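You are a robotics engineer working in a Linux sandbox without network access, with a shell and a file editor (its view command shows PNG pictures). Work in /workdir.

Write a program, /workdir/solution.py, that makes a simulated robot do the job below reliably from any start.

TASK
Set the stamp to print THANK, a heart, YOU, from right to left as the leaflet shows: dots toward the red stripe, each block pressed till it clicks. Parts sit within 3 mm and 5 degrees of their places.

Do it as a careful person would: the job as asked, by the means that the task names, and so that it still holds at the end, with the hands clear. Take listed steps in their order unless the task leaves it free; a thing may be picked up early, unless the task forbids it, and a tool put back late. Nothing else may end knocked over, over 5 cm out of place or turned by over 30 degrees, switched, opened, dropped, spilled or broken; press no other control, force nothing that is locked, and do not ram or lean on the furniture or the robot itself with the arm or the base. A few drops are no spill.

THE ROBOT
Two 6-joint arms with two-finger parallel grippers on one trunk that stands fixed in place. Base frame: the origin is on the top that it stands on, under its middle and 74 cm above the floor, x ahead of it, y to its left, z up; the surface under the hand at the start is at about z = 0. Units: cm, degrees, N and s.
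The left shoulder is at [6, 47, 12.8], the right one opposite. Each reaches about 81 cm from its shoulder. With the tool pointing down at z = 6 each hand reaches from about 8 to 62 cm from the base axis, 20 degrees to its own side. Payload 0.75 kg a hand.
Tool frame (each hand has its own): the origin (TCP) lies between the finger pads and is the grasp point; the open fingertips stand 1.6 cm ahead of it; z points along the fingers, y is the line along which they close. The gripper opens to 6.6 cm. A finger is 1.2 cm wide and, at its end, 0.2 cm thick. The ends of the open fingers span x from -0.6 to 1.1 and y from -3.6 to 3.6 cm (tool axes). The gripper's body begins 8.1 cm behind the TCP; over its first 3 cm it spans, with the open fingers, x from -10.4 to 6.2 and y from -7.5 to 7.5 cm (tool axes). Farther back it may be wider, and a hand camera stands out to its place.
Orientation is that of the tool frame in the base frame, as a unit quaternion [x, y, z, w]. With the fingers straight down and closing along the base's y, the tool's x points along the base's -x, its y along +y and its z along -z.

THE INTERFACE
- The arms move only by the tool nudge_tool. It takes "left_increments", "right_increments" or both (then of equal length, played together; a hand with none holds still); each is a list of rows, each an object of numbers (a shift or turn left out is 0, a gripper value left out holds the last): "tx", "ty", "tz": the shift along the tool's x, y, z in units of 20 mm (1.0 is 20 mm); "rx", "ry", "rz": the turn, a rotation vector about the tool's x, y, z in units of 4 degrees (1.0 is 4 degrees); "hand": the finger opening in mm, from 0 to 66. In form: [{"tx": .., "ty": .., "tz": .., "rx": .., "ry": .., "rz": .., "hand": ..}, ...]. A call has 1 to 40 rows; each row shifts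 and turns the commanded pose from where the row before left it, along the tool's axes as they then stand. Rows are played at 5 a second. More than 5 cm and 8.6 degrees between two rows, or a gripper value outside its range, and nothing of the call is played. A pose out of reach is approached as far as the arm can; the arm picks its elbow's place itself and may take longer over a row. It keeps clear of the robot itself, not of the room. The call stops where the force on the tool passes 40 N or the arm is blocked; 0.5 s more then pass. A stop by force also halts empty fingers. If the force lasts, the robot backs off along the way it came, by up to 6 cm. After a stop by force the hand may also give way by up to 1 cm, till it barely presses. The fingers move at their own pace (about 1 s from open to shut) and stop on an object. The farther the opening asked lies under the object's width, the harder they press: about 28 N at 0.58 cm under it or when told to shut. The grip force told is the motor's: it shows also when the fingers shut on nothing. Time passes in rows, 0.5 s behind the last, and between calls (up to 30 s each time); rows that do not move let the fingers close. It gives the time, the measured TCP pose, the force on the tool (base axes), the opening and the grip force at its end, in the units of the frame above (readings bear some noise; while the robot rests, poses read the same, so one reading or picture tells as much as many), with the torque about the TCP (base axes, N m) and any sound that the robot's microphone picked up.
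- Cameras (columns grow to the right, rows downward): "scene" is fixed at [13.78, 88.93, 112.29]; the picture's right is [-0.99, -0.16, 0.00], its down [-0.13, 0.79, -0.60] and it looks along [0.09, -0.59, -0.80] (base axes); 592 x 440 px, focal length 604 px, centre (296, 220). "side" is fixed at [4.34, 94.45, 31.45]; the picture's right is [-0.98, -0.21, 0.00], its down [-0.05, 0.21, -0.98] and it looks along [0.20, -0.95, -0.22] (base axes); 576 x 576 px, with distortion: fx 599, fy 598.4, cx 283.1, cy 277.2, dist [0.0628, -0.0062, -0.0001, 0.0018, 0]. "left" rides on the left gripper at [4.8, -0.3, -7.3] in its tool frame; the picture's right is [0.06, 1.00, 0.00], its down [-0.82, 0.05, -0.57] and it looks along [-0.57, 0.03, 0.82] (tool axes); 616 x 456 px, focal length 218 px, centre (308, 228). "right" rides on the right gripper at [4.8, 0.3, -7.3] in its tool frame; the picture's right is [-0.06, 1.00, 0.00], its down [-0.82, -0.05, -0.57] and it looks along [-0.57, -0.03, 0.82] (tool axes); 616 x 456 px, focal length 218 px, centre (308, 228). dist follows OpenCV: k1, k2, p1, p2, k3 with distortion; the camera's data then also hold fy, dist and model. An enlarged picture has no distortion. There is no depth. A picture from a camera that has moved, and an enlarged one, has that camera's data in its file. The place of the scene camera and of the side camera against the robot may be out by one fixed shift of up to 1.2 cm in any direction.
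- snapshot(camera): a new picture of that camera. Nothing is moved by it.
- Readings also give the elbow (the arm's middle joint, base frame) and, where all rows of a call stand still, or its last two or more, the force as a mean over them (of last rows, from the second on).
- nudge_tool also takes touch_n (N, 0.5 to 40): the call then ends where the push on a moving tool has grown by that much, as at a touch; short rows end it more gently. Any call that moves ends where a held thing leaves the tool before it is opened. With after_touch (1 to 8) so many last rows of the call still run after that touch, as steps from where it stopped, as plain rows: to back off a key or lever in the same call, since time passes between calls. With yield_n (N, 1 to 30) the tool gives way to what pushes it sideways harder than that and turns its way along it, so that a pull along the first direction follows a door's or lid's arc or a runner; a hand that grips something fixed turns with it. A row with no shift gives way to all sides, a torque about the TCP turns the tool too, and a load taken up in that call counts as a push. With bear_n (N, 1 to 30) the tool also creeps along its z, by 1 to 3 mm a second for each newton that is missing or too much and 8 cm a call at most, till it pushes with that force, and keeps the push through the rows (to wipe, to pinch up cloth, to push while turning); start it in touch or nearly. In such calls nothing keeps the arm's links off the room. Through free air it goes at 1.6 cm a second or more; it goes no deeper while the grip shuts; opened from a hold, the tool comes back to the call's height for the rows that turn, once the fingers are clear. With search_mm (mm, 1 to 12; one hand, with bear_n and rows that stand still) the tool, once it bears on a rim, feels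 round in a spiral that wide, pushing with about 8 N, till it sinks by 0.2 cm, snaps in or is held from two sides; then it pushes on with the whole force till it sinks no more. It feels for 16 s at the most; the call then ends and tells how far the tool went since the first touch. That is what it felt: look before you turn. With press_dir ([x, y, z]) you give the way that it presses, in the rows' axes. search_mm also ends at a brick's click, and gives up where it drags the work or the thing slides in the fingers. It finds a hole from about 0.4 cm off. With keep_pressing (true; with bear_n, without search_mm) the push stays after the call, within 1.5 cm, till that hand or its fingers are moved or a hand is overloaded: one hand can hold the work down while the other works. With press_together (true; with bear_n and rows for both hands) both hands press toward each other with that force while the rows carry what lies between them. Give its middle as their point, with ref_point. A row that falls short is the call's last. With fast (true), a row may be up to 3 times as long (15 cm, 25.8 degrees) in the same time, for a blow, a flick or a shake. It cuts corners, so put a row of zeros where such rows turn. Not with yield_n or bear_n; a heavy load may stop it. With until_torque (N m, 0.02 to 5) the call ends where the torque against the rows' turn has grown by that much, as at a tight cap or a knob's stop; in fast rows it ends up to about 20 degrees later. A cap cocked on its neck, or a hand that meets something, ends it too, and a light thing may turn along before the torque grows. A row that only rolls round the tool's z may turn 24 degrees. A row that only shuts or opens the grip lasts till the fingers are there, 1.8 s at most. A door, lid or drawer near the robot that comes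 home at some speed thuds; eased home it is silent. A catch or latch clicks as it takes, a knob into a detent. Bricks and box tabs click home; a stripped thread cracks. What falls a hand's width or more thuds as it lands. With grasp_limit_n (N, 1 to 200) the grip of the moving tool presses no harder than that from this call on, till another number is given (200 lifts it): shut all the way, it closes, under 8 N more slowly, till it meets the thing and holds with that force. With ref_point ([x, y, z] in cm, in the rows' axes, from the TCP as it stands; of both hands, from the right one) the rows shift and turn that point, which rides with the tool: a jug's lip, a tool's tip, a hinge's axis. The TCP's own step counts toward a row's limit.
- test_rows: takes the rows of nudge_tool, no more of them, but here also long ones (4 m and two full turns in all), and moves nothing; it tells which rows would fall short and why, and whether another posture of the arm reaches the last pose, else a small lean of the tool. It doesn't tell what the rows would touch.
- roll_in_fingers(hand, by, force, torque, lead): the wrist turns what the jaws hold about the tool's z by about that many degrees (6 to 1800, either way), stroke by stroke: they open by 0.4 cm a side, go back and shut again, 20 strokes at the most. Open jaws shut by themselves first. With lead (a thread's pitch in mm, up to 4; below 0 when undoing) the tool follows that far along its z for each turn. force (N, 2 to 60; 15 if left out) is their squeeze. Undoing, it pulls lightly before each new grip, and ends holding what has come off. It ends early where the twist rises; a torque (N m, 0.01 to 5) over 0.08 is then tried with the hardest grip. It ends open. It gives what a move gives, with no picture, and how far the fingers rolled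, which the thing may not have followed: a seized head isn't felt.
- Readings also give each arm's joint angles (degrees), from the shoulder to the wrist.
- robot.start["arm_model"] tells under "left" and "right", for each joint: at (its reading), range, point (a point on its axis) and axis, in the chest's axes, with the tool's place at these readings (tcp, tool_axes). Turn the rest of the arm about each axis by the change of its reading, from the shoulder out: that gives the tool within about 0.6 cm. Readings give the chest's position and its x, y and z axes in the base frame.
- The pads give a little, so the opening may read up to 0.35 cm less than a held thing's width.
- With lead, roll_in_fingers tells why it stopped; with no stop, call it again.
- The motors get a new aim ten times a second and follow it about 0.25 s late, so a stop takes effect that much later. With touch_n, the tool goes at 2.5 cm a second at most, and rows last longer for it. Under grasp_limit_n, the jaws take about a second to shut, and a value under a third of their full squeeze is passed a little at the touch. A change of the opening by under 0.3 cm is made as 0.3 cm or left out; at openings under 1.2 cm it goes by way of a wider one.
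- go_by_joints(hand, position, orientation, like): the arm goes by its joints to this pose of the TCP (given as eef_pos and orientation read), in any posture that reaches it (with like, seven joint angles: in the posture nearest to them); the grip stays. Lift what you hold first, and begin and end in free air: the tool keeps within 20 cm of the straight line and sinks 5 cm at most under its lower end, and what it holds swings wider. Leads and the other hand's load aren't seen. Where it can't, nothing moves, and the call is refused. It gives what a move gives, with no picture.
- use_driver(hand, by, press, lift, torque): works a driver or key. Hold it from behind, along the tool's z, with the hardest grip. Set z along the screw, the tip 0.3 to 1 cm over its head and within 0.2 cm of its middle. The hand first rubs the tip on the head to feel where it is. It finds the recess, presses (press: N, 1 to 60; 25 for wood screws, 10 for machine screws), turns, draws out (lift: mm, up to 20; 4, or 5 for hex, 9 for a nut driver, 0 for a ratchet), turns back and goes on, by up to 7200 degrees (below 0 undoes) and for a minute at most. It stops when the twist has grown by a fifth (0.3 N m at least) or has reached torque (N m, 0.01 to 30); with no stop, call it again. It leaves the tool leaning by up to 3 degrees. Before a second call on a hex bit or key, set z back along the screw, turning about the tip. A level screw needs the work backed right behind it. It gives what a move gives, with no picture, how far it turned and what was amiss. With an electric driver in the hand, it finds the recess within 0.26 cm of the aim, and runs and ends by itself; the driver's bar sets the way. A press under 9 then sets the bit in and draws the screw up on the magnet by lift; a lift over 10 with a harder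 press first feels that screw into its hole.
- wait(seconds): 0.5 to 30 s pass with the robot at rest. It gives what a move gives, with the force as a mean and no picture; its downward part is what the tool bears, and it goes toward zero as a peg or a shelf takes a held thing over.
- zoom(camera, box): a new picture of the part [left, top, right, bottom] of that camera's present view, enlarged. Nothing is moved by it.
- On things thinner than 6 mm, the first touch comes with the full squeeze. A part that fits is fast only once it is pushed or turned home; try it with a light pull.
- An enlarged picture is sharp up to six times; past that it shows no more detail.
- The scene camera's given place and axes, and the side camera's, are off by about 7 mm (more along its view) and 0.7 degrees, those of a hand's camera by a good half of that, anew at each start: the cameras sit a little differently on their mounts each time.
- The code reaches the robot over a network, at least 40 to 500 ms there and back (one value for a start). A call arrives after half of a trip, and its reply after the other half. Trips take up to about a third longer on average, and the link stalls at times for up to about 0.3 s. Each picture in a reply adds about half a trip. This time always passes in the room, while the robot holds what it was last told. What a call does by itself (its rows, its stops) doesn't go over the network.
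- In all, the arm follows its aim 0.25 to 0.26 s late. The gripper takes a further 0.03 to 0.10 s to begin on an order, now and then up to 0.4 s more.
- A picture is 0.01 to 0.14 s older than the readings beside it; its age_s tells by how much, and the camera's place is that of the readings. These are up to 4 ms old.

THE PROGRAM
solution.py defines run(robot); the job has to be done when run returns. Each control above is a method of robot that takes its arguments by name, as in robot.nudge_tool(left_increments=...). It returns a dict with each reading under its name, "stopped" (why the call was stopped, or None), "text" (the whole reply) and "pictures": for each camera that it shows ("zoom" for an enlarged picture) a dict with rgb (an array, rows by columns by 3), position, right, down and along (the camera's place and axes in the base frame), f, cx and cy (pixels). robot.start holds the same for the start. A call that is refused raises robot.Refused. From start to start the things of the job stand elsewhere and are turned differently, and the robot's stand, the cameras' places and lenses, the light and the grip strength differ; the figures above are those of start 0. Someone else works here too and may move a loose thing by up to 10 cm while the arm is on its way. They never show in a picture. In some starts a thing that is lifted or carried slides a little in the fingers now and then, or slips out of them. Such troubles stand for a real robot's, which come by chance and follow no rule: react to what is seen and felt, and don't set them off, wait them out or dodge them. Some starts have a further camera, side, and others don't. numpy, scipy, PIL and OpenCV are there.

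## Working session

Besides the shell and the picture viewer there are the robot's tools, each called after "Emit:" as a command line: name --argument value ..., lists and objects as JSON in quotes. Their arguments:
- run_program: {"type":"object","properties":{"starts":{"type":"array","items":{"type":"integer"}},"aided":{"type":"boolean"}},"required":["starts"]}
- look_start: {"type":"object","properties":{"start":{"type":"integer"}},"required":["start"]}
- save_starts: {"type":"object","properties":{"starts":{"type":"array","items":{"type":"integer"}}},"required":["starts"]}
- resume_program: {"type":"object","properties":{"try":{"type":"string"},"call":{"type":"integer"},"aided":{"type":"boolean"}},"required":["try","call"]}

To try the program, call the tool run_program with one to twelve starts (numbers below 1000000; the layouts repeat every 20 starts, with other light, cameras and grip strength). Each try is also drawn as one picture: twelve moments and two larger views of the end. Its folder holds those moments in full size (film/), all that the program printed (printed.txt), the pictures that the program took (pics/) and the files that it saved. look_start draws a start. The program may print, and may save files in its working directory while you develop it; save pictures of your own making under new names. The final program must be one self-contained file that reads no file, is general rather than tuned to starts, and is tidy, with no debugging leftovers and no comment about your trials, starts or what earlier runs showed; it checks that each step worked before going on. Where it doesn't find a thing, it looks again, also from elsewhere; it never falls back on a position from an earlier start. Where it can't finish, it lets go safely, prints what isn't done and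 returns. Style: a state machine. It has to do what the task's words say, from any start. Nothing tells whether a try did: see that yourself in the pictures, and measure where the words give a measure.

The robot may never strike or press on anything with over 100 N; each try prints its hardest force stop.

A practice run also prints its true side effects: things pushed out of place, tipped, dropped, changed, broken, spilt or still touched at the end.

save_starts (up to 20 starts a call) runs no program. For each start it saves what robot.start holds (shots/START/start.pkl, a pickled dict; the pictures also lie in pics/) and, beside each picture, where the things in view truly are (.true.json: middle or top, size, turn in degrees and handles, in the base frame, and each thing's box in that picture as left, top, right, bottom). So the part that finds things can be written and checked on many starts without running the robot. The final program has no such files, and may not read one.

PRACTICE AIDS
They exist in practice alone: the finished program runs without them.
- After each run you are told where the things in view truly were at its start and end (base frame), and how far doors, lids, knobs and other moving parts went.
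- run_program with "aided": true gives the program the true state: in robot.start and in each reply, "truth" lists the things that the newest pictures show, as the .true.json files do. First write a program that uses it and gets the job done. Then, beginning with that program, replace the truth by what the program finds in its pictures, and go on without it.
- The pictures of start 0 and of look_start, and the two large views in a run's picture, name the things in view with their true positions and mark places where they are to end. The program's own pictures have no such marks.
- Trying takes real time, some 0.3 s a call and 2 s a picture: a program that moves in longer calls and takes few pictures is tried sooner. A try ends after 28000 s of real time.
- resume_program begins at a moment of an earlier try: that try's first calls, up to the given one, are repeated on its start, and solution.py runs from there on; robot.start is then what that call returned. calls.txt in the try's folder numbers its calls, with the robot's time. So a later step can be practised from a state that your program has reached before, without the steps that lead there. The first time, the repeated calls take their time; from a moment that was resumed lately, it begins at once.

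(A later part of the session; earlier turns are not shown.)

```bash
cd /workdir && cat src/50_job.py | sed -n 1,400p
```

```text
# ---------------------------------------------------------------- the job

MOST_MISSES = 4  # so often a block may miss its pocket before it is put down and taken anew
MOST_STEPS, MOST_SETBACKS = 150, 16  # for one block


class Block:
    """What is known of a loose block."""

    def __init__(self, frame):
        self.pose = frame
        self.letter = None
        self.end_known = False  # whether the pose's z is known to point out of the letter
        self.examined = False
        self.handled = 0  # how often it was reached for while unread

    @property
    def at(self):
        return self.pose[:3, 3]


class Job:
    """The state machine: each state is a method that does one step and returns the next state."""

    def __init__(self, robot):
        self.robot = robot
        self.arms = [Arm(robot, side) for side in SHOULDERS]
        self.arm = None  # the arm at work; the other is parked
        self.holder = self.board = None
        self.holder_lost = False
        self.blocks = []
        self.home = 0  # how many blocks are in their pockets
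        self.block = self.grasp = self.goal = None
        self.last_seen = None  # where the block that is due went missing
        self.used_places = []  # where it has been put down so far
        self.empty_spots = []  # where a wide picture seemed to show a block and a close one showed none
        self.aside = np.zeros(3)  # how far beside its pocket's middle the block is aimed, after a miss
        self.surveys = 0
        self.steps = self.setbacks = self.searches = self.misses = 0  # counted for the block that is due
        self.trouble, self.faults = None, []  # the last setback, and what stays amiss
        self.mishaps = (Setback, robot.Refused, ValueError, cv2.error)  # the last two: a picture that makes no sense
        self.chance = np.random.default_rng(0)

    # ------------------------------------------------------------ what is where

    def seat(self, index):
        return seat_pose(self.holder, index)

    def set_boxes(self):
        return seated_boxes(self.holder, self.home)

    def obstacles(self, without=None):
        if self.board is None or self.holder_lost:  # then anything may stand anywhere
            return Obstacles([(shift(30, 0, 2), np.array([40, 60, 2.0]))], self.board)
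        loose = [block_box(block.pose) for block in self.blocks if block is not without]
        return Obstacles([holder_box(self.holder)] + self.set_boxes() + loose, self.board)

    def floor(self, points):
        """The height of what a block at these points would rest on."""
        def over(frame, half):
            return (np.abs(carry(inverse(frame), points)[..., :2]) < half[:2]).all(-1)
        return np.where(over(self.holder, HOLDER), HOLDER_TOP, BOARD_TOP * over(*self.board))

    def screens(self, without=None):
        """The boxes that may hide a block's edges."""
        return self.obstacles(without).boxes + [(shift(z=-0.3) @ self.board[0], self.board[1])]

    def nearest_arm(self, point):
        return min(self.arms, key=lambda arm: norm(SHOULDERS[arm.side] - point))

    def note_blocks(self, view, near=None, radius=9, least=0.0):
        """Adds the blocks that a wide picture shows and that weren't known. Tells whether there were any."""
        fixed, count = Obstacles(self.set_boxes(), self.board), len(self.blocks)
        frame, half = self.board

        def region(points):
            wanted = box_distance(points, frame, half) < 22 if near is None else norm(points - near) < radius
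            return wanted & (fixed.things(points + Z) > 0.3) & (points[:, 0] > -8)

        for score, found in spot_blocks(view, region, self.floor):
            at = found[:3, 3]
            known = any(norm(at - block.at) < 1.8 for block in self.blocks)
            empty = any(norm(at - spot) < 2.5 for spot in self.empty_spots)
            if score > least and not known and not empty and fixed.things(at[None])[0] > 0.6:
                self.blocks.append(Block(found))
                dbg('new block', score, found[:3, 3])
        return len(self.blocks) > count

    def forget_twins(self, block):
        """Drops other entries that lie too near to be another block."""
        self.blocks = [other for other in self.blocks if other is block or norm(other.at - block.at) > 1.5]

    # ------------------------------------------------------------ moving about

    def park(self, arm):
        resting = pointing_down(SHOULDERS[arm.side] * (1, 0.9, 0) + (26, 0, 24), np.pi)
        if not arm.travel(resting, self.obstacles(), WIDE_OPEN):
            raise Setback(f"the {arm.side} arm has no way back to its rest")

    def use(self, arm):
        if self.arm not in (None, arm):
            self.park(self.arm)
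        self.arm = arm

    def go(self, tool, *onward):
        """Takes the working hand to a pose, wide open unless it holds the block. Tells whether it could."""
        if self.arm.held is None:
            return self.arm.travel(tool, self.obstacles(), WIDE_OPEN, onward)
        return self.arm.travel(tool, self.obstacles(self.block), None, onward)

    def overlook(self, x, y, yaw, stray):
        """A wide picture from above, from about this place, or None."""
        arm = self.arm
        for spread in (stray, 4, 6, 9):
            dx, dy, dyaw = self.chance.uniform(-spread, spread, 3)
            tool = pointing_down((x + dx, y + dy, 23), yaw + 8 * dyaw * DEG) @ pose(turn(12 * DEG * Y))
            if arm.reaches(tool) and min(self.obstacles().room(arm.side, tool, arm.balls())) > 2 and self.go(tool):
                return arm.look()
        return None

    # ------------------------------------------------------------ states: getting to know the scene

    def prepare(self):
        """Parks the arms and finds how each camera sits on its hand."""
        for arm in self.arms:
            self.park(arm)
            for yaw in (0, 40, -40):
                if arm.travel(arm.tool @ pose(turn(yaw * DEG * Z)), self.obstacles()) and arm.calibrate_mount():
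                    break
        return self.seek_holder

    def seek_holder(self):
        """Finds the holder roughly: in the fixed camera's picture, else with the hands' cameras."""
        picture = self.robot.snapshot(camera="scene")["pictures"]["scene"]
        fit = find_holder(View(picture, camera_pose(picture)), self.home)
        arms = [arm for arm in self.arms if arm.held is not None] or self.arms
        for arm, (x, y), yaw in product(arms, ((20, 0.3), (32, 0.4)), (np.pi, 0.5, -0.5)):
            if fit is None:
                self.use(arm)
                if self.go(pointing_down((x, y * SHOULDERS[arm.side][1], 24), yaw)):
                    fit = find_holder(arm.look(), self.home)
        if fit is None:
            raise HolderLost("the holder isn't in sight")
        self.holder = level(fit.pose)
        return self.regain_holder if self.board else self.calibrate

    def regain_holder(self):
        """Takes the exact pose of a holder that was lost, and goes on with the work."""
        if self.arm.held is None:
            self.use(self.nearest_arm(self.seat(self.home)[:3, 3]))
        self.holder, self.holder_lost = level(self.view_holder()), False
        return self.choose if self.arm.held is None else self.carry_on

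    def calibrate(self):
        """Looks at the holder from many sides, and finds from that how far the joints' readings are out."""
        sightings = []
        for arm in self.arms:
            self.use(arm)
            browns = []
            for tool in calibration_poses(arm, self.holder, self.obstacles()):
                if not self.go(tool):
                    continue
                view, own = arm.look(), len(browns)
                fit = find_holder(view, self.home, self.holder)
                if fit is None:
                    continue
                if own >= 3 and (gap(fit.pose, self.holder)[0] > 2 or gap(fit.pose, self.holder)[1] > 6 * DEG):
                    self.holder = level(fit.pose)
                    return self.calibrate
                sightings.append(sighting(arm, view, fit))
                browns.append(brownness(view, fit.pose))
                self.holder = calibrate_joints(self.arms, sightings, self.holder)
            if len(browns) < 4:
                raise Setback(f"the {arm.side} camera saw the holder too seldom")
            arm.brown = np.median(browns)
        dbg('calibrated', [arm.offsets / DEG for arm in self.arms], self.holder[:3, 3], turn_of(self.holder) / DEG, [round(arm.brown, 2) for arm in self.arms])
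        return self.survey

    def survey(self):
        """Looks over the whole table from above, from new places each time."""
        views = []
        for arm in sorted(self.arms, key=lambda arm: arm is not self.arm):
            self.use(arm)
            outward = np.sign(SHOULDERS[arm.side][1])
            for x, y, yaw in ((22, 14, 180), (36, 18, 180), (36, 38, 180), (27, 27, 110), (14, 18, 180), (20, 20, 20)):
                views.append(self.overlook(x, outward * y, outward * yaw * DEG, 2 * min(self.surveys, 2)))
        views = [view for view in views if view is not None]
        self.surveys += 1
        self.board = self.board or find_board(views, self.holder)
        if self.board is None:
            raise Setback("the board isn't in sight")
        for least, view in product((0.7, 0.55, 0.42 if self.searches < 3 else 0.0), views):
            self.note_blocks(view, least=least)
        return self.choose

    def search(self):
        """Looks for the block that is due: round the place where it was last, and then everywhere."""
        self.searches += 1
        self.empty_spots = []
        if self.searches > 8:
            self.trouble = Setback("not all of the blocks were found")
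            return self.give_up
        for block in self.blocks:
            block.examined &= block.letter is not None and self.searches % 4 != 0
        if self.last_seen is None or self.searches % 2 == 0:
            return self.survey
        self.use(self.nearest_arm(self.last_seen))
        toward = self.last_seen - SHOULDERS[self.arm.side]
        views = []
        for yaw in bearing_of(toward) + np.array([90, 180, 270]) * DEG:
            short = np.clip(norm(toward[:2]) - 44, 0, 20) * unit(toward[:2])
            views.append(self.overlook(*self.last_seen[:2] - short, yaw, min(self.searches - 1, 4)))
        for least, view in product((0.7, 0.55, 0.42), filter(None, views)):
            self.note_blocks(view, self.last_seen, 16, least)
        return self.choose

    def choose(self):
        """Picks what to do next: read a block, move the one that is due, turn an unread one, or search."""
        if self.home == len(MESSAGE):
            return self.finish
        new = [block for block in self.blocks if not block.examined]
        due = [block for block in self.blocks if block.letter == MESSAGE[self.home]]
        unread = [block for block in self.blocks if not (block.letter or stands(block.pose) and block.end_known)
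                  and block.handled < 2 + self.searches]
        if new:
            self.block = min(new, key=lambda block: norm(block.at - self.arm.tool[:3, 3])
                             + 100 * (self.nearest_arm(block.at) is not self.arm))
            return self.examine
        missing = set(MESSAGE[self.home:]) - {block.letter for block in self.blocks}
        if (due or unread) and (len(missing) <= len(unread) or self.searches >= 2):
            self.block = (due or sorted(unread, key=lambda block: block.handled))[0]
            self.block.handled += not due
            self.last_seen = self.block.at if due else self.last_seen
            return self.plan
        return self.search

    def sides_to_see(self, block, tried):
        """Directions from which the letter may show, the likeliest first, without those tried."""
        end = block.pose[:3, 2]
        if abs(end[2]) > 0.7:
            toward = SHOULDERS[self.nearest_arm(block.at).side] - block.at
            sides = [looking_from(bearing_of(toward) + azimuth * DEG, 62) for azimuth in (0, 60, -60, 120, -120, 180)]
        else:
            ends = bearing_of(end) + np.pi * np.arange(1 if block.end_known else 2)
            sides = [looking_from(way + azimuth * DEG, elevation)
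                     for elevation, azimuth, way in product((42, 52, 32, 62), (18, -18, 0, 38, -38), ends)]
        return [side for side in sides if all(side @ other < np.cos(15 * DEG) for other in tried)]

    def look_closely(self, block, tried):
        """An enlarged picture of the block from a side not tried yet, or None."""
        for arm in sorted(self.arms, key=lambda arm: arm is not self.nearest_arm(block.at)):
            sides = self.sides_to_see(block, tried)
            for side, tool in viewpoints(arm, block.at + 0.3 * Z, sides, self.obstacles(block)):
                self.use(arm)
                if self.go(tool):
                    tried.append(side)
                    return arm.look(block.at, 9)
        return None

    def update(self, block, view):
        """Takes the block's pose, and its letter if that shows, from a close picture. Tells whether it is there."""
        self.forget_twins(block)
        seats = [self.seat(index) for index in range(self.home, len(MESSAGE))]
        expected = [block.pose] + [shift(z=0.1) @ seat for seat in seats if gap(seat, block.pose)[0] < 2.5]
        frame = locate_block(view, block.at, self.floor, self.screens(block), expected)
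        others = [block_box(other.pose) for other in self.blocks if other is not block and other.letter]
        if frame is None or overlaps(frame, self.set_boxes() + others):
            dbg('   view', view.n, 'nothing at', block.at)
            return False
        frame, reading = like(frame, block.pose), read_block(view, frame)
        if gap(frame, block.pose)[1] > 35 * DEG:
            block.letter, block.end_known = None, False
        block.pose = frame
        if reading is not None and (reading.letter or reading.pose[:3, 2] @ frame[:3, 2] < 0):
            block.pose, block.letter = reading.pose, reading.letter
        block.end_known |= reading is not None
        self.forget_twins(block)
        for other in self.blocks:
            if other is not block and other.letter and other.letter == block.letter:
                other.letter, other.examined = None, False
        dbg('   view', view.n, block.letter, block.at, block.pose[:3, 2], 'tilt %.0f' % (tilt_of(block.pose) / DEG), reading and reading.letter)
        return True

    def examine(self):
        """Looks at a block from several sides till its letter is read; forgets it if it isn't there."""
        block, tried, hits, misses = self.block, [], 0, 0
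        while len(tried) < 6 and misses < 2 + hits:
            view = self.look_closely(block, tried)
            if view is None:
                break
            if not self.update(block, view):
                misses += 1
            elif block.letter:
                misses = 0
                break
            else:
                hits += 1
        block.examined = True
        if misses > hits or not (hits or block.letter):
            self.blocks.remove(block)
            self.empty_spots.append(block.at)
            self.last_seen = block.at if block.letter else self.last_seen
        return self.choose

    # ------------------------------------------------------------ states: moving a block

    def pocket_cost(self, arm, held):
        """A cost for putting a block that is held so into the pocket that is due; infinite if it can't be done."""
        seat = self.seat(self.home)
        tool = seat @ inverse(held)
        upright = -held[2, 2] > np.cos(13 * DEG) and abs(held[1, 1]) > 0.98
        if not (upright and 1.4 < held[2, 3] < 2.45 and abs(held[0, 3] - GRIP_X) < 0.4) \
                or norm((tool[:3, 3] - SHOULDERS[arm.side])[:2]) > 54:
            return np.inf
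        hidden = tool[:3, 0] @ seat[:3, 0] > 0  # the blocks that are set would hide the pocket
        return hidden + 2 * max(ease(arm, tool), ease(arm, shift(z=4) @ tool))

    def pocket_grasps(self, frame):
        """The ways to take a standing block with which it can go straight into its pocket."""
        found = [grasp._replace(cost=grasp.cost + self.pocket_cost(arm, grasp.held)) for arm in self.arms
                 for grasp in grasps(arm, frame, self.obstacles(self.block), (0,), GRIP_DEPTHS[1], closings=(1,))]
        return [grasp for grasp in found if grasp.cost < np.inf]

    def leads_on(self, frame):
        """Whether a block put down in this pose could be taken a step further."""
        if stands(frame):
            return min((grasp.cost for grasp in self.pocket_grasps(frame)), default=np.inf) < 4
        obstacles = self.obstacles(self.block)
        return any(grasp.cost < 2.5 and grasp.held[2, 2] < 0 for arm in self.arms
                   for grasp in grasps(arm, frame, obstacles, (45, -45), GRIP_DEPTHS[0], closings=(1,)))

    def place_for(self, grasp, stances, onward=True):
        """The best (cost, pose) in which to put the block down, or None."""
        obstacles, pocket = self.obstacles(self.block), self.seat(self.home)[:3, 3]
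        spots, room = free_spots(self.board, obstacles)
        reaches = [norm((spots - SHOULDERS[arm.side])[:, :2]) for arm in (grasp.arm, self.nearest_arm(pocket))]
        costs = 3 * np.exp(-room / 2.5) + 0.01 * norm(spots - self.block.at) + self.chance.uniform(0, 0.2, len(spots))
        costs += sum(norm(spots - used[:3, 3]) < 4 for used in self.used_places)
        costs += sum(0.15 * np.maximum(np.abs(reach - 39) - 10, 0) for reach in reaches)
        places = resting_places(grasp, stances, spots[np.argsort(costs)[:25]], obstacles)
        return min(islice((place for place in places if not onward or self.leads_on(place[1])), 6),
                   key=lambda place: place[0], default=None)

    def ranked(self, options):
        """Grasps by their cost, shuffled the more the longer the block has given trouble."""
        spread = 0.1 + min(0.3 * self.setbacks + 0.02 * max(self.steps - 40, 0), 1.5)
        return sorted(options, key=lambda grasp: grasp.cost + self.chance.uniform(0, spread))

    def plan(self):
        """Finds the next move of the block: into its pocket, else upright, else lying in a better place."""
        block, frame = self.block, self.block.pose
        due = block.letter == MESSAGE[self.home]
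        if due and self.in_pocket(frame):
            return self.tamp
        if due and stands(frame) and tilt_of(frame) < 8 * DEG:
            for self.grasp in self.ranked(self.pocket_grasps(frame)):
                self.goal = None
                return self.pick
        options = [(UPRIGHT, LEVEL_LEANS)] if stands(frame) else [(UPRIGHT, TURNING_LEANS)] * block.end_known
        options += [(LYING, LEVEL_LEANS), (LYING, TURNING_LEANS), (ANY_STANCE, LEVEL_LEANS + TURNING_LEANS)]
        square = product(GRIP_DEPTHS, options, [(0,)])
        obstacles = self.obstacles(block)
        for depth, (stances, leans), skews in [*square, *product(GRIP_DEPTHS, options[-1:], [SKEWS])]:
            ways = self.ranked([grasp for arm in self.arms
                                for grasp in grasps(arm, frame, obstacles, leans, depth, skews=skews)])
            places = ((grasp, self.place_for(grasp, stances, onward=stances is not ANY_STANCE)) for grasp in ways)
            moves = list(islice(((grasp, place) for grasp, place in places if place), 3))
            if moves:
                self.grasp, (_, self.goal) = min(moves, key=lambda move: move[0].cost + move[1][0])
                return self.pick
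        for arm in self.arms:
            arm.barred = []
        in_the_way = [other for other in self.blocks if other.letter in MESSAGE and 0 < norm(other.at - block.at) < 5]
        if due and in_the_way:
            self.block = min(in_the_way, key=lambda other: norm(other.at - block.at))
            return self.plan
        raise Setback("no way to take the block was found")

    def pick(self):
        """Closes in on the block by sight, takes it and lifts it."""
        def clear():
            floor, things = self.obstacles(block).room(arm.side, block.pose @ inverse(held), hand_balls(opening))
            return floor > -0.45 and things > 0.1

        block, (arm, held, span, opening, _) = self.block, self.grasp
        planned, letter = block.pose, block.letter
        dbg('pick', letter, arm.side, 'lean %.0f' % (np.arccos(-(planned @ inverse(held))[2, 2]) / DEG), span, opening, self.grasp.cost, 'goal', None if self.goal is None else self.goal[:3, 3])
        self.use(arm)
        tool = planned @ inverse(held)
        if not self.go(tool @ shift(z=-APPROACH), tool):
            dbg('   no way')
            return self.plan
        block.examined = self.update(block, arm.look(block.at, 9))
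        crowded = block.examined and self.note_blocks(arm.look(), block.at, least=0.55)
        moved, turned = gap(block.pose, planned)
        dbg('   approach', block.examined, crowded, moved, turned / DEG, clear())
        if not block.examined or turned > 10 * DEG or not clear():
            arm.barred.append(tool)
```

```bash
cd /workdir && cat src/50_job.py | sed -n 400,760p; cat t49.py; cat devlib.py; cat src/dev.py
```

```text
            arm.barred.append(tool)
            return self.choose
        if crowded or block.letter != letter or moved > 1:
            return self.choose
        tool = block.pose @ inverse(held)
        arm.follow(straight(arm.tool, tool @ shift(z=-2.4), 1.0), opening)
        frame = track_block(arm.look(block.at, 7), block.pose, self.screens(block))
        block.examined = frame is not None and gap(frame, block.pose)[0] < 0.8
        dbg('   near', None if frame is None else ((frame - block.pose)[:3, 3], round(gap(frame, block.pose)[1] / DEG)))
        block.pose = frame if block.examined else block.pose
        if not block.examined or not clear():
            arm.follow([tool @ shift(z=-APPROACH)])
            return self.choose
        tool = block.pose @ inverse(held)
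        if arm.creep(tool, 0.5) < 0.5:
            arm.grip(0)
        dbg('   at', (inverse(tool) @ arm.tool)[:3, 3], 'gripped', arm.width)
        if not span - 0.5 < arm.width < span + 0.25:
            arm.barred.append(tool)
            arm.grip(opening)
            arm.follow(straight(arm.tool, tool @ shift(z=-APPROACH), 1.0))
            raise Setback("the fingers didn't close on the block")
        arm.held = inverse(arm.tool) @ block.pose
        arm.rise(LIFT)
        return self.carry_on

    def check_hold(self):
        """Looks how the block sits in the fingers."""
        arm = self.arm
        view = arm.look(carry(arm.tool, arm.held[:3, 3]), 6)
        held = find_held(view, arm.tool, arm.held, self.set_boxes()) if arm.width > 1.4 else None
        if held is None:
            raise BadHold("the block isn't in the fingers as it should be")
        dbg('   held', view.n, held[:3, 3], 'moved', (held - arm.held)[:3, 3], turn_of(held @ inverse(arm.held)) / DEG)
        arm.held = held

    def fits_pocket(self):
        return self.block.letter == MESSAGE[self.home] and self.pocket_cost(self.arm, self.arm.held) < np.inf

    def fits_goal(self):
        arm, tool, obstacles = self.arm, self.goal @ inverse(self.arm.held), self.obstacles(self.block)
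        floor, things = obstacles.room(arm.side, tool, hand_balls(self.grasp.span + 1.4))
        return floor > -0.15 and things > 0.2 and obstacles.things(self.goal[None, :3, 3])[0] > 2 and arm.reaches(tool)

    def carry_on(self):
        """Decides from how the block sits in the fingers where it goes."""
        self.check_hold()
        if self.goal is None and self.fits_pocket() and self.misses < MOST_MISSES:
            return self.line_up if self.misses == 1 else self.check_holder
        self.misses = 0
        if self.goal is None or not self.fits_goal():
            grasp = self.grasp._replace(held=self.arm.held)
            ways = product((True, False), [UPRIGHT] * self.block.end_known + [LYING, ANY_STANCE])
            place = next(filter(None, (self.place_for(grasp, stances, onward) for onward, stances in ways)), None)
            if place is None:
                return self.let_go
            self.goal = place[1]
        return self.put_down

    def put_down(self):
        """Carries the block to its goal on the board and lets go of it."""
        arm, block = self.arm, self.block
        if not self.go(shift(z=LIFT) @ self.goal @ inverse(arm.held), self.goal @ inverse(arm.held)):
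            self.goal = None
            return self.carry_on
        self.note_blocks(arm.look(), self.goal[:3, 3], 6, least=0.45)
        before = arm.held
        self.check_hold()
        if not self.fits_goal() or gap(arm.held, before)[0] > 0.8:
            return self.carry_on
        tool = self.goal @ inverse(arm.held)
        self.used_places.append(self.goal)
        arm.follow(straight(arm.tool, shift(z=1.0) @ tool, 0.8))
        if arm.creep(tool, 0.3) > 0.7:
            self.goal = None
            raise Setback("the block met something on its way down")
        dbg('   down', (arm.tool - tool)[:3, 3], arm.force)
        block.pose, arm.held = self.goal, None
        arm.grip(self.grasp.span + 1.4)
        arm.follow(straight(arm.tool, arm.tool @ shift(z=-APPROACH), 0.7))
        arm.grip(WIDE_OPEN)
        block.examined = self.update(block, arm.look(block.at, 9))
        return self.choose

    # ------------------------------------------------------------ states: setting a block

    def over_pocket(self, height):
        """The tool pose that holds the block's foot so high over the rim of its pocket."""
        middle = self.aside + (height + BLOCK[2]) * Z
        return pocket_pose(self.holder, self.home) @ shift(*middle) @ inverse(self.arm.held)

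    def foot(self):
        """Where the held block's foot is, from the middle of its pocket's mouth."""
        return carry(inverse(pocket_pose(self.holder, self.home)) @ self.arm.tool @ self.arm.held, -BLOCK[2] * Z)

    def in_pocket(self, frame):
        distance, angle = gap(frame, shift(z=0.2) @ self.seat(self.home))
        return distance < 0.6 and angle < 10 * DEG

    def sight_holder(self):
        """Takes the holder's exact pose from close by; tells how far the pocket that is due has moved."""
        view = self.arm.look()
        fit = fit_holder(view, level(self.holder), self.home, (12, 8, 5, 3, 2), trust=(0.5 * DEG, 1.5 * DEG, 0.5))
        dbg('   holder', view.n, fit.pose[:3, 3], turn_of(fit.pose) / DEG, fit.share, fit.count)
        if fit.share < 0.7 or fit.count < 60:
            raise HolderLost("the holder isn't where it was")
        moved = gap(pocket_pose(fit.pose, self.home), pocket_pose(self.holder, self.home))[0]
        self.holder = fit.pose
        return moved

    def view_holder(self):
        """The holder's pose from a look at all of it, ends included, so that no pocket is taken for its neighbour."""
        arm, pocket = self.arm, pocket_pose(self.holder, self.home)
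        inward = unit(self.holder[:3, 3] - pocket[:3, 3]) * min(gap(self.holder, pocket)[0], 4)
        back = unit((SHOULDERS[arm.side] - pocket[:3, 3]) * (X + Y))
        options = []
        for short, height, yaw in product((0, 3, 6), (9.8, 12.3), (72, -72, 108, -108)):
            tool = shift(*inward + short * back) @ pocket @ pointing_down(height * Z, yaw * DEG)
            options.append((ease(arm, tool) + 0.15 * short + 0.2 * height, tool))
        tools = [tool for cost, tool in sorted(options, key=lambda option: option[0]) if cost < np.inf]
        for view in islice((arm.look() for tool in tools if self.go(tool)), 6):
            fit = find_holder(view, self.home, self.holder)
            if fit is not None:
                dbg('   overview', fit.pose[:3, 3], turn_of(fit.pose) / DEG, fit.share, fit.count)
                return fit.pose
        raise HolderLost("the holder isn't where it was")

    def check_holder(self):
        """Makes sure that the holder is where it is thought to be."""
        seen = level(self.view_holder())
        distance, angle = gap(seen, level(self.holder))
        if distance > 0.6 or angle > 2 * DEG:
            self.holder = seen
        return self.line_up if self.fits_pocket() else self.carry_on

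    def line_up(self):
        """Brings the block over its pocket, clear of its neighbour's top."""
        if not self.go(self.over_pocket(3.6), self.over_pocket(-POCKET_DEPTH)):
            self.misses += 2
            raise Setback("there is no clear way to the pocket")
        moved, before = self.sight_holder(), self.arm.held
        self.check_hold()
        if not self.fits_pocket():
            return self.carry_on
        return self.line_up if moved + gap(self.arm.held, before)[0] > 1 else self.enter

    def enter(self):
        """Lowers the block into its pocket in short steps, each corrected by the one before."""
        arm = self.arm
        arm.clicked = False
        arm.follow([self.over_pocket(3.2)])
        arm.follow([self.over_pocket(2.8)])
        free = arm.force[2]
        for height in np.arange(2.45, -0.4, -0.35):
            arm.follow([self.over_pocket(height)], learn=0.45 * (height > 0.1))
            dbg('      step', height, 10 * self.foot(), arm.force)
            if height > 0.1 and arm.force[2] > free + 6:
                break
            if abs(height - 1.05) < 0.01:
                moved, before = self.sight_holder(), arm.held
                self.check_hold()
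                if moved > 0.3 or gap(arm.held, before)[0] > 0.25:
                    break
        else:
            for depth in (0.55, 0.65):
                if self.foot()[2] > -0.25:
                    arm.follow([self.over_pocket(-depth)], learn=0)
                    dbg('      step', -depth, 10 * self.foot(), arm.force)
            if self.foot()[2] <= -0.25:
                return self.press
        dbg('   MISS', 10 * self.foot())
        self.misses += 1
        if self.foot()[2] < 0.4:
            self.aside = (self.chance.normal(0, 0.02, 3) - 0.05 * unit(self.foot() * (X + Y))) * (X + Y)
        arm.relax()
        arm.rise(3.6 - self.foot()[2])
        return self.carry_on

    def push(self, touching, depths, hardest):
        """Pushes straight down from this tool pose, step by step, till a click or too much force."""
        arm, aside = self.arm, np.zeros(3)
        with suppress(Setback):  # a stop by force ends the push, too
            for depth in depths:
                arm.follow([shift(*aside - depth * Z) @ touching], learn=0)
                aside -= 0.5 * (arm.tool - touching)[:3, 3] * (X + Y)
                dbg('      press', depth, 10 * (arm.tool - touching)[:3, 3], arm.force, arm.clicked)
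                over_rim = carry(inverse(self.holder) @ arm.tool, FINGERTIP * Z)[2]
                if arm.clicked or norm(arm.force) > hardest or over_rim < 0.2:
                    break
        arm.relax()

    def press(self):
        """Pushes the block home till it clicks, and lets go of it."""
        arm = self.arm
        self.push(self.over_pocket(0), np.arange(0.85, 4, 0.25), 29)
        self.block.pose, arm.held = self.seat(self.home), None
        arm.grip(self.grasp.span + 1.4)
        arm.rise(APPROACH + 0.5)
        arm.grip(WIDE_OPEN)
        self.misses = 0
        return self.inspect

    def inspect(self):
        """Looks whether the block is home; one that stands in its pocket but hasn't clicked is pressed again."""
        arm, block = self.arm, self.block
        if not arm.clicked:
            self.holder = self.view_holder()
            if not self.shows_letter(arm.look(block.at + Z, 7), self.home):
                raise Setback("the block isn't in its pocket")
            if self.misses < 3:
                return self.tamp
            self.faults.append(f"no click was heard from the {block.letter} block")
        dbg('SET', block.letter)
        self.home += 1
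        taken = self.set_boxes()
        self.blocks = [other for other in self.blocks if other is not block and not overlaps(other.pose, taken)]
        self.block = self.last_seen = self.trouble = None
        self.used_places, self.aside = [], np.zeros(3)
        self.steps = self.setbacks = self.searches = self.misses = 0
        for arm in self.arms:
            arm.barred = []
        return self.choose

    def tamp(self):
        """Presses on the block in its pocket with the shut fingertips."""
        def tips_at(height):
            return self.seat(self.home) @ shift(z=BLOCK[2] + RELIEF + height) @ hand

        self.misses += 1
        hands = [pose(turn(np.pi * axis)) @ shift(-0.35, 0, -FINGERTIP) for axis in (X, Y)]
        above = self.seat(self.home) @ shift(z=3)
        arm, hand = min(product(self.arms, hands), key=lambda way: ease(way[0], above @ way[1]))
        self.use(arm)
        if not self.go(tips_at(4)):
            raise Setback("there is no clear way to the pocket")
        if self.sight_holder() > 1:
            return self.tamp
        arm.grip(0)
        arm.clicked = False
        for height in np.arange(3.4, 0.5, -0.4):
            arm.follow([tips_at(height)], learn=0.5)
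        self.push(tips_at(0), np.arange(-0.2, 3.5, 0.25), 33)
        arm.rise(3)
        arm.grip(WIDE_OPEN)
        return self.inspect

    # ------------------------------------------------------------ states: setbacks and the end

    def recover(self):
        """Frees the hand after a setback, and goes on from what it holds."""
        arm, block = self.arm, self.block
        if arm is None or self.board is None:
            return self.prepare
        self.holder_lost |= isinstance(self.trouble, HolderLost)
        arm.relax()
        if arm.held is not None and arm.width < 1.4:
            self.lose_block()
        if min(self.obstacles(block if arm.held is not None else None).room(arm.side, arm.tool, arm.balls())) < 2.5:
            arm.rise(3.5)
        if arm.held is None and block is not None:
            block.examined = False
        if self.holder_lost:
            return self.seek_holder
        if arm.held is None:
            return self.choose
        return self.let_go if isinstance(self.trouble, BadHold) and self.setbacks % 2 == 0 else self.carry_on

    def lose_block(self):
        """Notes that the block has left the fingers, and is somewhere under them."""
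        at = carry(self.arm.tool, self.arm.held[:3, 3])
        at[2] = self.floor(at[None])[0] + BLOCK[1]
        self.blocks.remove(self.block)
        self.block, self.last_seen, self.arm.held, self.searches = Block(shift(*at)), at, None, 0
        self.blocks.append(self.block)

    def let_go(self):
        """Lets go of a block that can't be placed exactly: just over a free spot, else where it was taken."""
        arm, obstacles = self.arm, self.obstacles(self.block)
        spots, room = free_spots(self.board, obstacles)
        reach = norm((spots - SHOULDERS[arm.side])[:, :2])
        tools = [pointing_down(spot + (FINGERTIP + 2.3) * Z, bearing_of(spot - SHOULDERS[arm.side]) + np.pi)
                 for spot in spots[np.argsort(6 * np.exp(-room / 4) + 0.1 * np.abs(reach - 38))[:10]]]
        taken_at = self.block.pose @ inverse(self.grasp.held)
        for tool in tools + [shift(z=0.3) @ taken_at]:
            if self.go(shift(z=LIFT) @ tool):
                arm.barred.append(taken_at)
                self.release(tool)
                return self.choose
        raise Setback("there is no free spot for the block")

    def release(self, tool):
        """Lowers the hand to this pose, or till it touches, opens it and takes it away."""
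        self.arm.creep(tool, 0.5)
        self.lose_block()
        self.arm.grip(self.grasp.opening)
        self.arm.rise(APPROACH)

    def finish(self):
        """Reads the finished line from above, parks the arms, and tells what is amiss."""
        unseen = set(range(self.home))
        for yaw, middle in product((0, 180, 90, -90), (7, 4, 1)):
            group, seat = unseen & {middle - 1, middle, middle + 1}, self.seat(middle)
            tool = seat @ pointing_down(8 * Z, yaw * DEG) @ shift(x=-2.5)
            arm = min(self.arms, key=lambda arm: ease(arm, tool) - 0.5 * (arm is self.arm))
            if group and arm.reaches(tool):
                self.use(arm)
                fit = find_holder(arm.look(), self.home, self.holder) if self.go(tool) else None
                if fit is not None:
                    self.holder, view = fit.pose, arm.look(seat[:3, 3] + Z, 9)
                    unseen -= {index for index in group if self.shows_letter(view, index)}
        self.faults += [f"the {MESSAGE[index]} block couldn't be made out in its pocket" for index in sorted(unseen)]
        self.park(self.arm)
        return None

    def shows_letter(self, view, index):
        """Whether the right letter stands in this pocket, the right way round."""
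        seat = self.seat(index)
        others = [box for other, box in enumerate(self.set_boxes()) if other != index]
        frame = fit_block(view, seat, others + [holder_box(self.holder)], trust=(1 * DEG, 1 * DEG, 0.15)).pose
        reading = read_block(view, frame)
        dbg('   final', view.n, index, reading and reading.letter, 10 * (inverse(seat) @ frame)[:3, 3])
        distance, angle = gap(frame if reading is None else reading.pose, seat)
        return reading is not None and reading.letter == MESSAGE[index] and distance < 0.3 and angle < 5 * DEG

    def give_up(self):
        """Puts down what is held, if need be right under the hand, and takes the hand clear."""
        arm, self.holder_lost = self.arm or self.arms[0], False
        if arm.held is not None:
            with suppress(*self.mishaps):
                self.let_go()
        try:
            if arm.held is not None:
                self.release(shift(z=-arm.tool[2, 3]) @ arm.tool)
            self.park(arm)
        except self.mishaps as mishap:
            self.faults.append(str(mishap))
        return None

    def work(self, state):
        """Runs the states, from this one on, and tells how the job has ended."""
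        while state is not None:
            self.steps += 1
            try:
                state = state() if self.steps < MOST_STEPS and self.setbacks < MOST_SETBACKS else self.give_up()
            except self.mishaps as mishap:
                self.trouble, state = mishap, self.recover
                self.setbacks += 1
        if self.home < len(MESSAGE):
            reason = self.trouble or "it took too many steps"
            self.faults.append(f"not set: {', '.join(MESSAGE[self.home:])} ({reason})")
        print("Not done: " + "; ".join(self.faults) if self.faults else "All nine blocks are set and have clicked.")


def run(robot):
    job = Job(robot)
    job.work(job.prepare)
from devlib import *
L=load('036_start144'); ims=[]
for n in (38,39,46,48,63,65,67,71):
    e=L['views'][n]; v=mkview(e); im=img(v)
    T=pose(np.column_stack([Z,np.cross(unit(np.array([.98,.18,0])),Z),unit(np.array([.98,.18,0]))]),(8.3,-31.68,.9))
    c=crop(im,v,T[:3,3],130).copy(); cv2.putText(c,str(n),(4,18),0,.6,(0,255,255),1); ims.append(c)
cv2.imwrite('/tmp/m.png',np.vstack([np.hstack(ims[:4]),np.hstack(ims[4:])]))
import pickle, glob, numpy as np, cv2, sys
sys.path.insert(0,'/workdir')
from mont import mont
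for _f in sorted(glob.glob('/workdir/src/[0-9]*.py')): exec(compile(open(_f).read(),_f,'exec'))
np.set_printoptions(precision=2,suppress=True,linewidth=200)
def dbg(*a): pass
def load(run): return pickle.load(open(f'/workdir/runs/{run}/log.pkl','rb'))
def mkview(e,cover=True):
    v=View(dict(rgb=cv2.imdecode(e['png'],1),f=e['f'],cx=e['centre'][0]+.5,cy=e['centre'][1]+.5),e['pose'],e.get('brown',1.7))
    if cover and e['doubt']: cover_fingers(v,e['tool'],e['width'],e['doubt'])
    return v
def img(v,gamma=1.0,mask=False):
    im=(255*(v.rgb[:,:,::-1]/255)**gamma).astype(np.uint8).copy()
    if mask: cv2.drawContours(im,cv2.findContours(v.free,cv2.RETR_LIST,cv2.CHAIN_APPROX_SIMPLE)[0],-1,(255,0,255),1)
    return im
def draw(im,v,T,edges,col=(0,255,0)):
    for e in edges:
        p=np.clip(v.project(carry(T,[e.a,e.b])),-3e3,3e3)*16
        cv2.line(im,tuple(p[0].astype(int).tolist()),tuple(p[1].astype(int).tolist()),col,1,cv2.LINE_AA,4)
    return im
def load005(s):
    """run 005 with the poses put right"""
    L=load(f'005_start{s}'); H,S=pickle.load(open('/workdir/cal005.pkl','rb'))[s]; M=shift(.35,0,.1)
    off={}
    for side in SHOULDERS:
        def err(p):
            rows=[p/(5*DEG)]
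            for sd,m,seen,cov,mount,n in S:
                if sd!=side: continue
                pr=inverse(tool_pose(side,m+p)@M@mount)@H
                rows.append(np.linalg.cholesky(np.linalg.inv(cov+np.diag(np.repeat([.15*DEG,.05],3)**2))).T@np.r_[turn_of(pr@inverse(seen)),pr[:3,3]-seen[:3,3]])
            return np.concatenate(rows)
        off[side]=least_squares(err,np.zeros(6),loss='soft_l1').x
    for e in L['views']:
        e['tool']=tool_pose(e['side'],e['motors']+off[e['side']]); e['pose']=e['tool']@M@e['mount']
    L['holder']=H; L['board']=(H@shift(0,8.5,-2.6),np.array([36,16.5,.4]))
    return L
def drawblock(im,v,T,col=(0,255,0)): return draw(im,v,T,block_outline(carry(inverse(T),v.eye),2),col)
def floor_of(board): return lambda p: BOARD_TOP*(np.abs(carry(inverse(board[0]),p)[...,:2])<board[1][:2]).all(-1)
def crop(im,v,c,h=140):
    p=np.clip(v.project(c).astype(int),h,v.size-h); return im[p[1]-h:p[1]+h,p[0]-h:p[0]+h]
def thaw(L,k):
    """the job as it was at state k"""
    s=pickle.loads(L['states'][k][2]); job=Job.__new__(Job); job.__dict__.update(s['d']); job.arms=[]; job.blocks=[]
    for d in s['arms']: a=Arm.__new__(Arm); a.__dict__.update(d); job.arms.append(a)
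    for d in s['blocks']: b=Block(None); b.__dict__.update(d); job.blocks.append(b)
    job.arm=None if s['arm'] is None else job.arms[s['arm']]; job.block=None if s['block'] is None else job.blocks[s['block']]
    job.grasp=s['grasp'] and Grasp(job.arms[s['grasp'][0]],*s['grasp'][1:])
    return job


# ================================================================ DEV ONLY
import pickle as _pickle, time as _time, traceback as _tb, builtins as _bi, inspect as _inspect, base64 as _b64
np.set_printoptions(precision=2, suppress=True, linewidth=200)
_LOG = dict(calls=[], views=[], states=[])
_txt = open('dev.txt', 'w', buffering=1)
def dbg(*a):
    _bi.print(f"[{len(_LOG['calls'])} {_LOG.get('clock', 0):.0f}s]", *[round(float(x), 2) if isinstance(x, (float, np.floating)) else x for x in a], file=_txt)
def print(*a):
    dbg('PRINT', *a); _LOG.setdefault('printed', []).append(' '.join(map(str, a)))
class _Rec:
    def __init__(s, r): s._r = r; s.start = r.start; s.Refused = r.Refused; _LOG['truth'] = {}; s._truth(r.start)
    def _truth(s, r):
        for t in r.get('truth') or []: _LOG['truth'][t['name']] = t
    def __getattr__(s, n):
        def f(**k):
            try: r = getattr(s._r, n)(**k)
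            except s.Refused as e:
                dbg('REFUSED', n, e); raise
            s._truth(r); _LOG['clock'] = r.get('clock', _LOG.get('clock', 0))
            _LOG['calls'].append((n, k, {a: b for a, b in r.items() if a not in ('pictures', 'truth')}))
            if n not in ('snapshot', 'zoom'):
                extra = [l for l in r['text'].split('\n') if not l.startswith(('left_', 'right_', 'chest', 'clock', 'right joints', 'left joints', 'truth'))]
                if (r['stopped'] or extra) and not (n == 'test_rows' and 'short' not in r['text']): dbg('  <', n, r['stopped'], str(extra)[:400])
            return r
        return f
def truth(name):
    for k, t in _LOG['truth'].items():
        if k.startswith(name) or k.startswith('letter ' + name.lower() + ' '): return t
_look = Arm.look
def _look2(self, *a, **k):
    v = _look(self, *a, **k); v.n = len(_LOG['views'])
    _LOG['views'].append(dict(n=v.n, call=len(_LOG['calls']), side=self.side, png=cv2.imencode('.jpg', v.rgb.astype(np.uint8), [1, 98, cv2.IMWRITE_JPEG_SAMPLING_FACTOR, cv2.IMWRITE_JPEG_SAMPLING_FACTOR_444])[1], pose=v.pose.copy(), f=v.f, centre=v.centre, tool=self.tool, width=self.width,
        doubt=self.mount_doubt, brown=self.brown, held=self.held, motors=self.motors, mount=self.mount, by=_inspect.stack()[1].function, truth=dict(_LOG['truth']), tag=_LOG.get('tag'), state=len(_LOG['states']) - 1))
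    return v
Arm.look = _look2
def _freeze(job):
    ix = lambda x, L: next((i for i, y in enumerate(L) if y is x), None)
    d = {k: v for k, v in job.__dict__.items() if k not in ('robot', 'arms', 'arm', 'blocks', 'block', 'grasp', 'mishaps')}
    d['trouble'] = job.trouble and (type(job.trouble).__name__, str(job.trouble))
    return _pickle.dumps(dict(d=d, arms=[{k: v for k, v in a.__dict__.items() if k not in ('robot', 'lens')} for a in job.arms], lens=[(a.lens.f, a.lens.centre, a.lens.size) for a in job.arms], arm=ix(job.arm, job.arms),
        blocks=[b.__dict__ for b in job.blocks], block=ix(job.block, job.blocks), grasp=job.grasp and (ix(job.grasp.arm, job.arms),) + tuple(job.grasp[1:])))
def _thaw(blob, robot):
    s = _pickle.loads(blob); job = Job.__new__(Job); job.__dict__.update(s['d']); job.robot = robot; job.mishaps = (Setback, robot.Refused, ValueError, cv2.error); job.arms = []; job.blocks = []
    job.trouble = job.trouble and globals().get(job.trouble[0], Setback)(job.trouble[1])
    for d, (f, c, size) in zip(s['arms'], s['lens']):
        a = Arm.__new__(Arm); a.__dict__.update(d); a.robot = robot; job.arms.append(a)
        a.lens = View(dict(rgb=np.zeros((size[1], size[0], 3)), f=f, cx=c[0] + .5, cy=c[1] + .5), a.mount)
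    for d in s['blocks']:
        b = Block(None); b.__dict__.update(d); job.blocks.append(b)
    job.arm = None if s['arm'] is None else job.arms[s['arm']]; job.block = None if s['block'] is None else job.blocks[s['block']]
    job.grasp = s['grasp'] and Grasp(job.arms[s['grasp'][0]], *s['grasp'][1:])
    return job
def _wrap_state(name):
    f = getattr(Job, name)
    def g(self, *a, **k):
        if _inspect.stack()[1].function in ('run', 'work'):
            _LOG['states'].append((len(_LOG['calls']), name, _freeze(self)))
            if name not in ('choose', 'plan'): dbg('==', len(_LOG['states']) - 1, name)
        try: return f(self, *a, **k)
        except Setback as e:
            dbg('SETBACK', name, e); raise
        except (ValueError, cv2.error):
            dbg('SETBACK NUMERIC', name, _tb.format_exc()); raise
    g.__name__ = name; setattr(Job, name, g)
for _n in ('prepare seek_holder regain_holder calibrate survey choose examine plan pick put_down search check_holder carry_on press inspect tamp recover let_go finish give_up line_up enter').split():
    if hasattr(Job, _n): _wrap_state(_n)
_run = run
def run(robot):
    t = _time.time(); c = _time.process_time()
    try:
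        if 'RESUME' in globals():
            def work():
                job = _thaw(_b64.b64decode(RESUME[1]), _Rec(robot)); state = getattr(job, RESUME[0])
                if hasattr(job, 'work'): return job.work(state)
                while state is not None: state = state()
            work()
        else: _run(_Rec(robot))
    except Exception:
        dbg(_tb.format_exc()); _bi.print('CRASH', _tb.format_exc()[-300:])
    _pickle.dump(_LOG, open('log.pkl', 'wb'))
    _bi.print(f"real {_time.time() - t:.0f} cpu {_time.process_time() - c:.0f} views {len(_LOG['views'])}", ' | '.join(_LOG.get('printed', []))[-500:])
```

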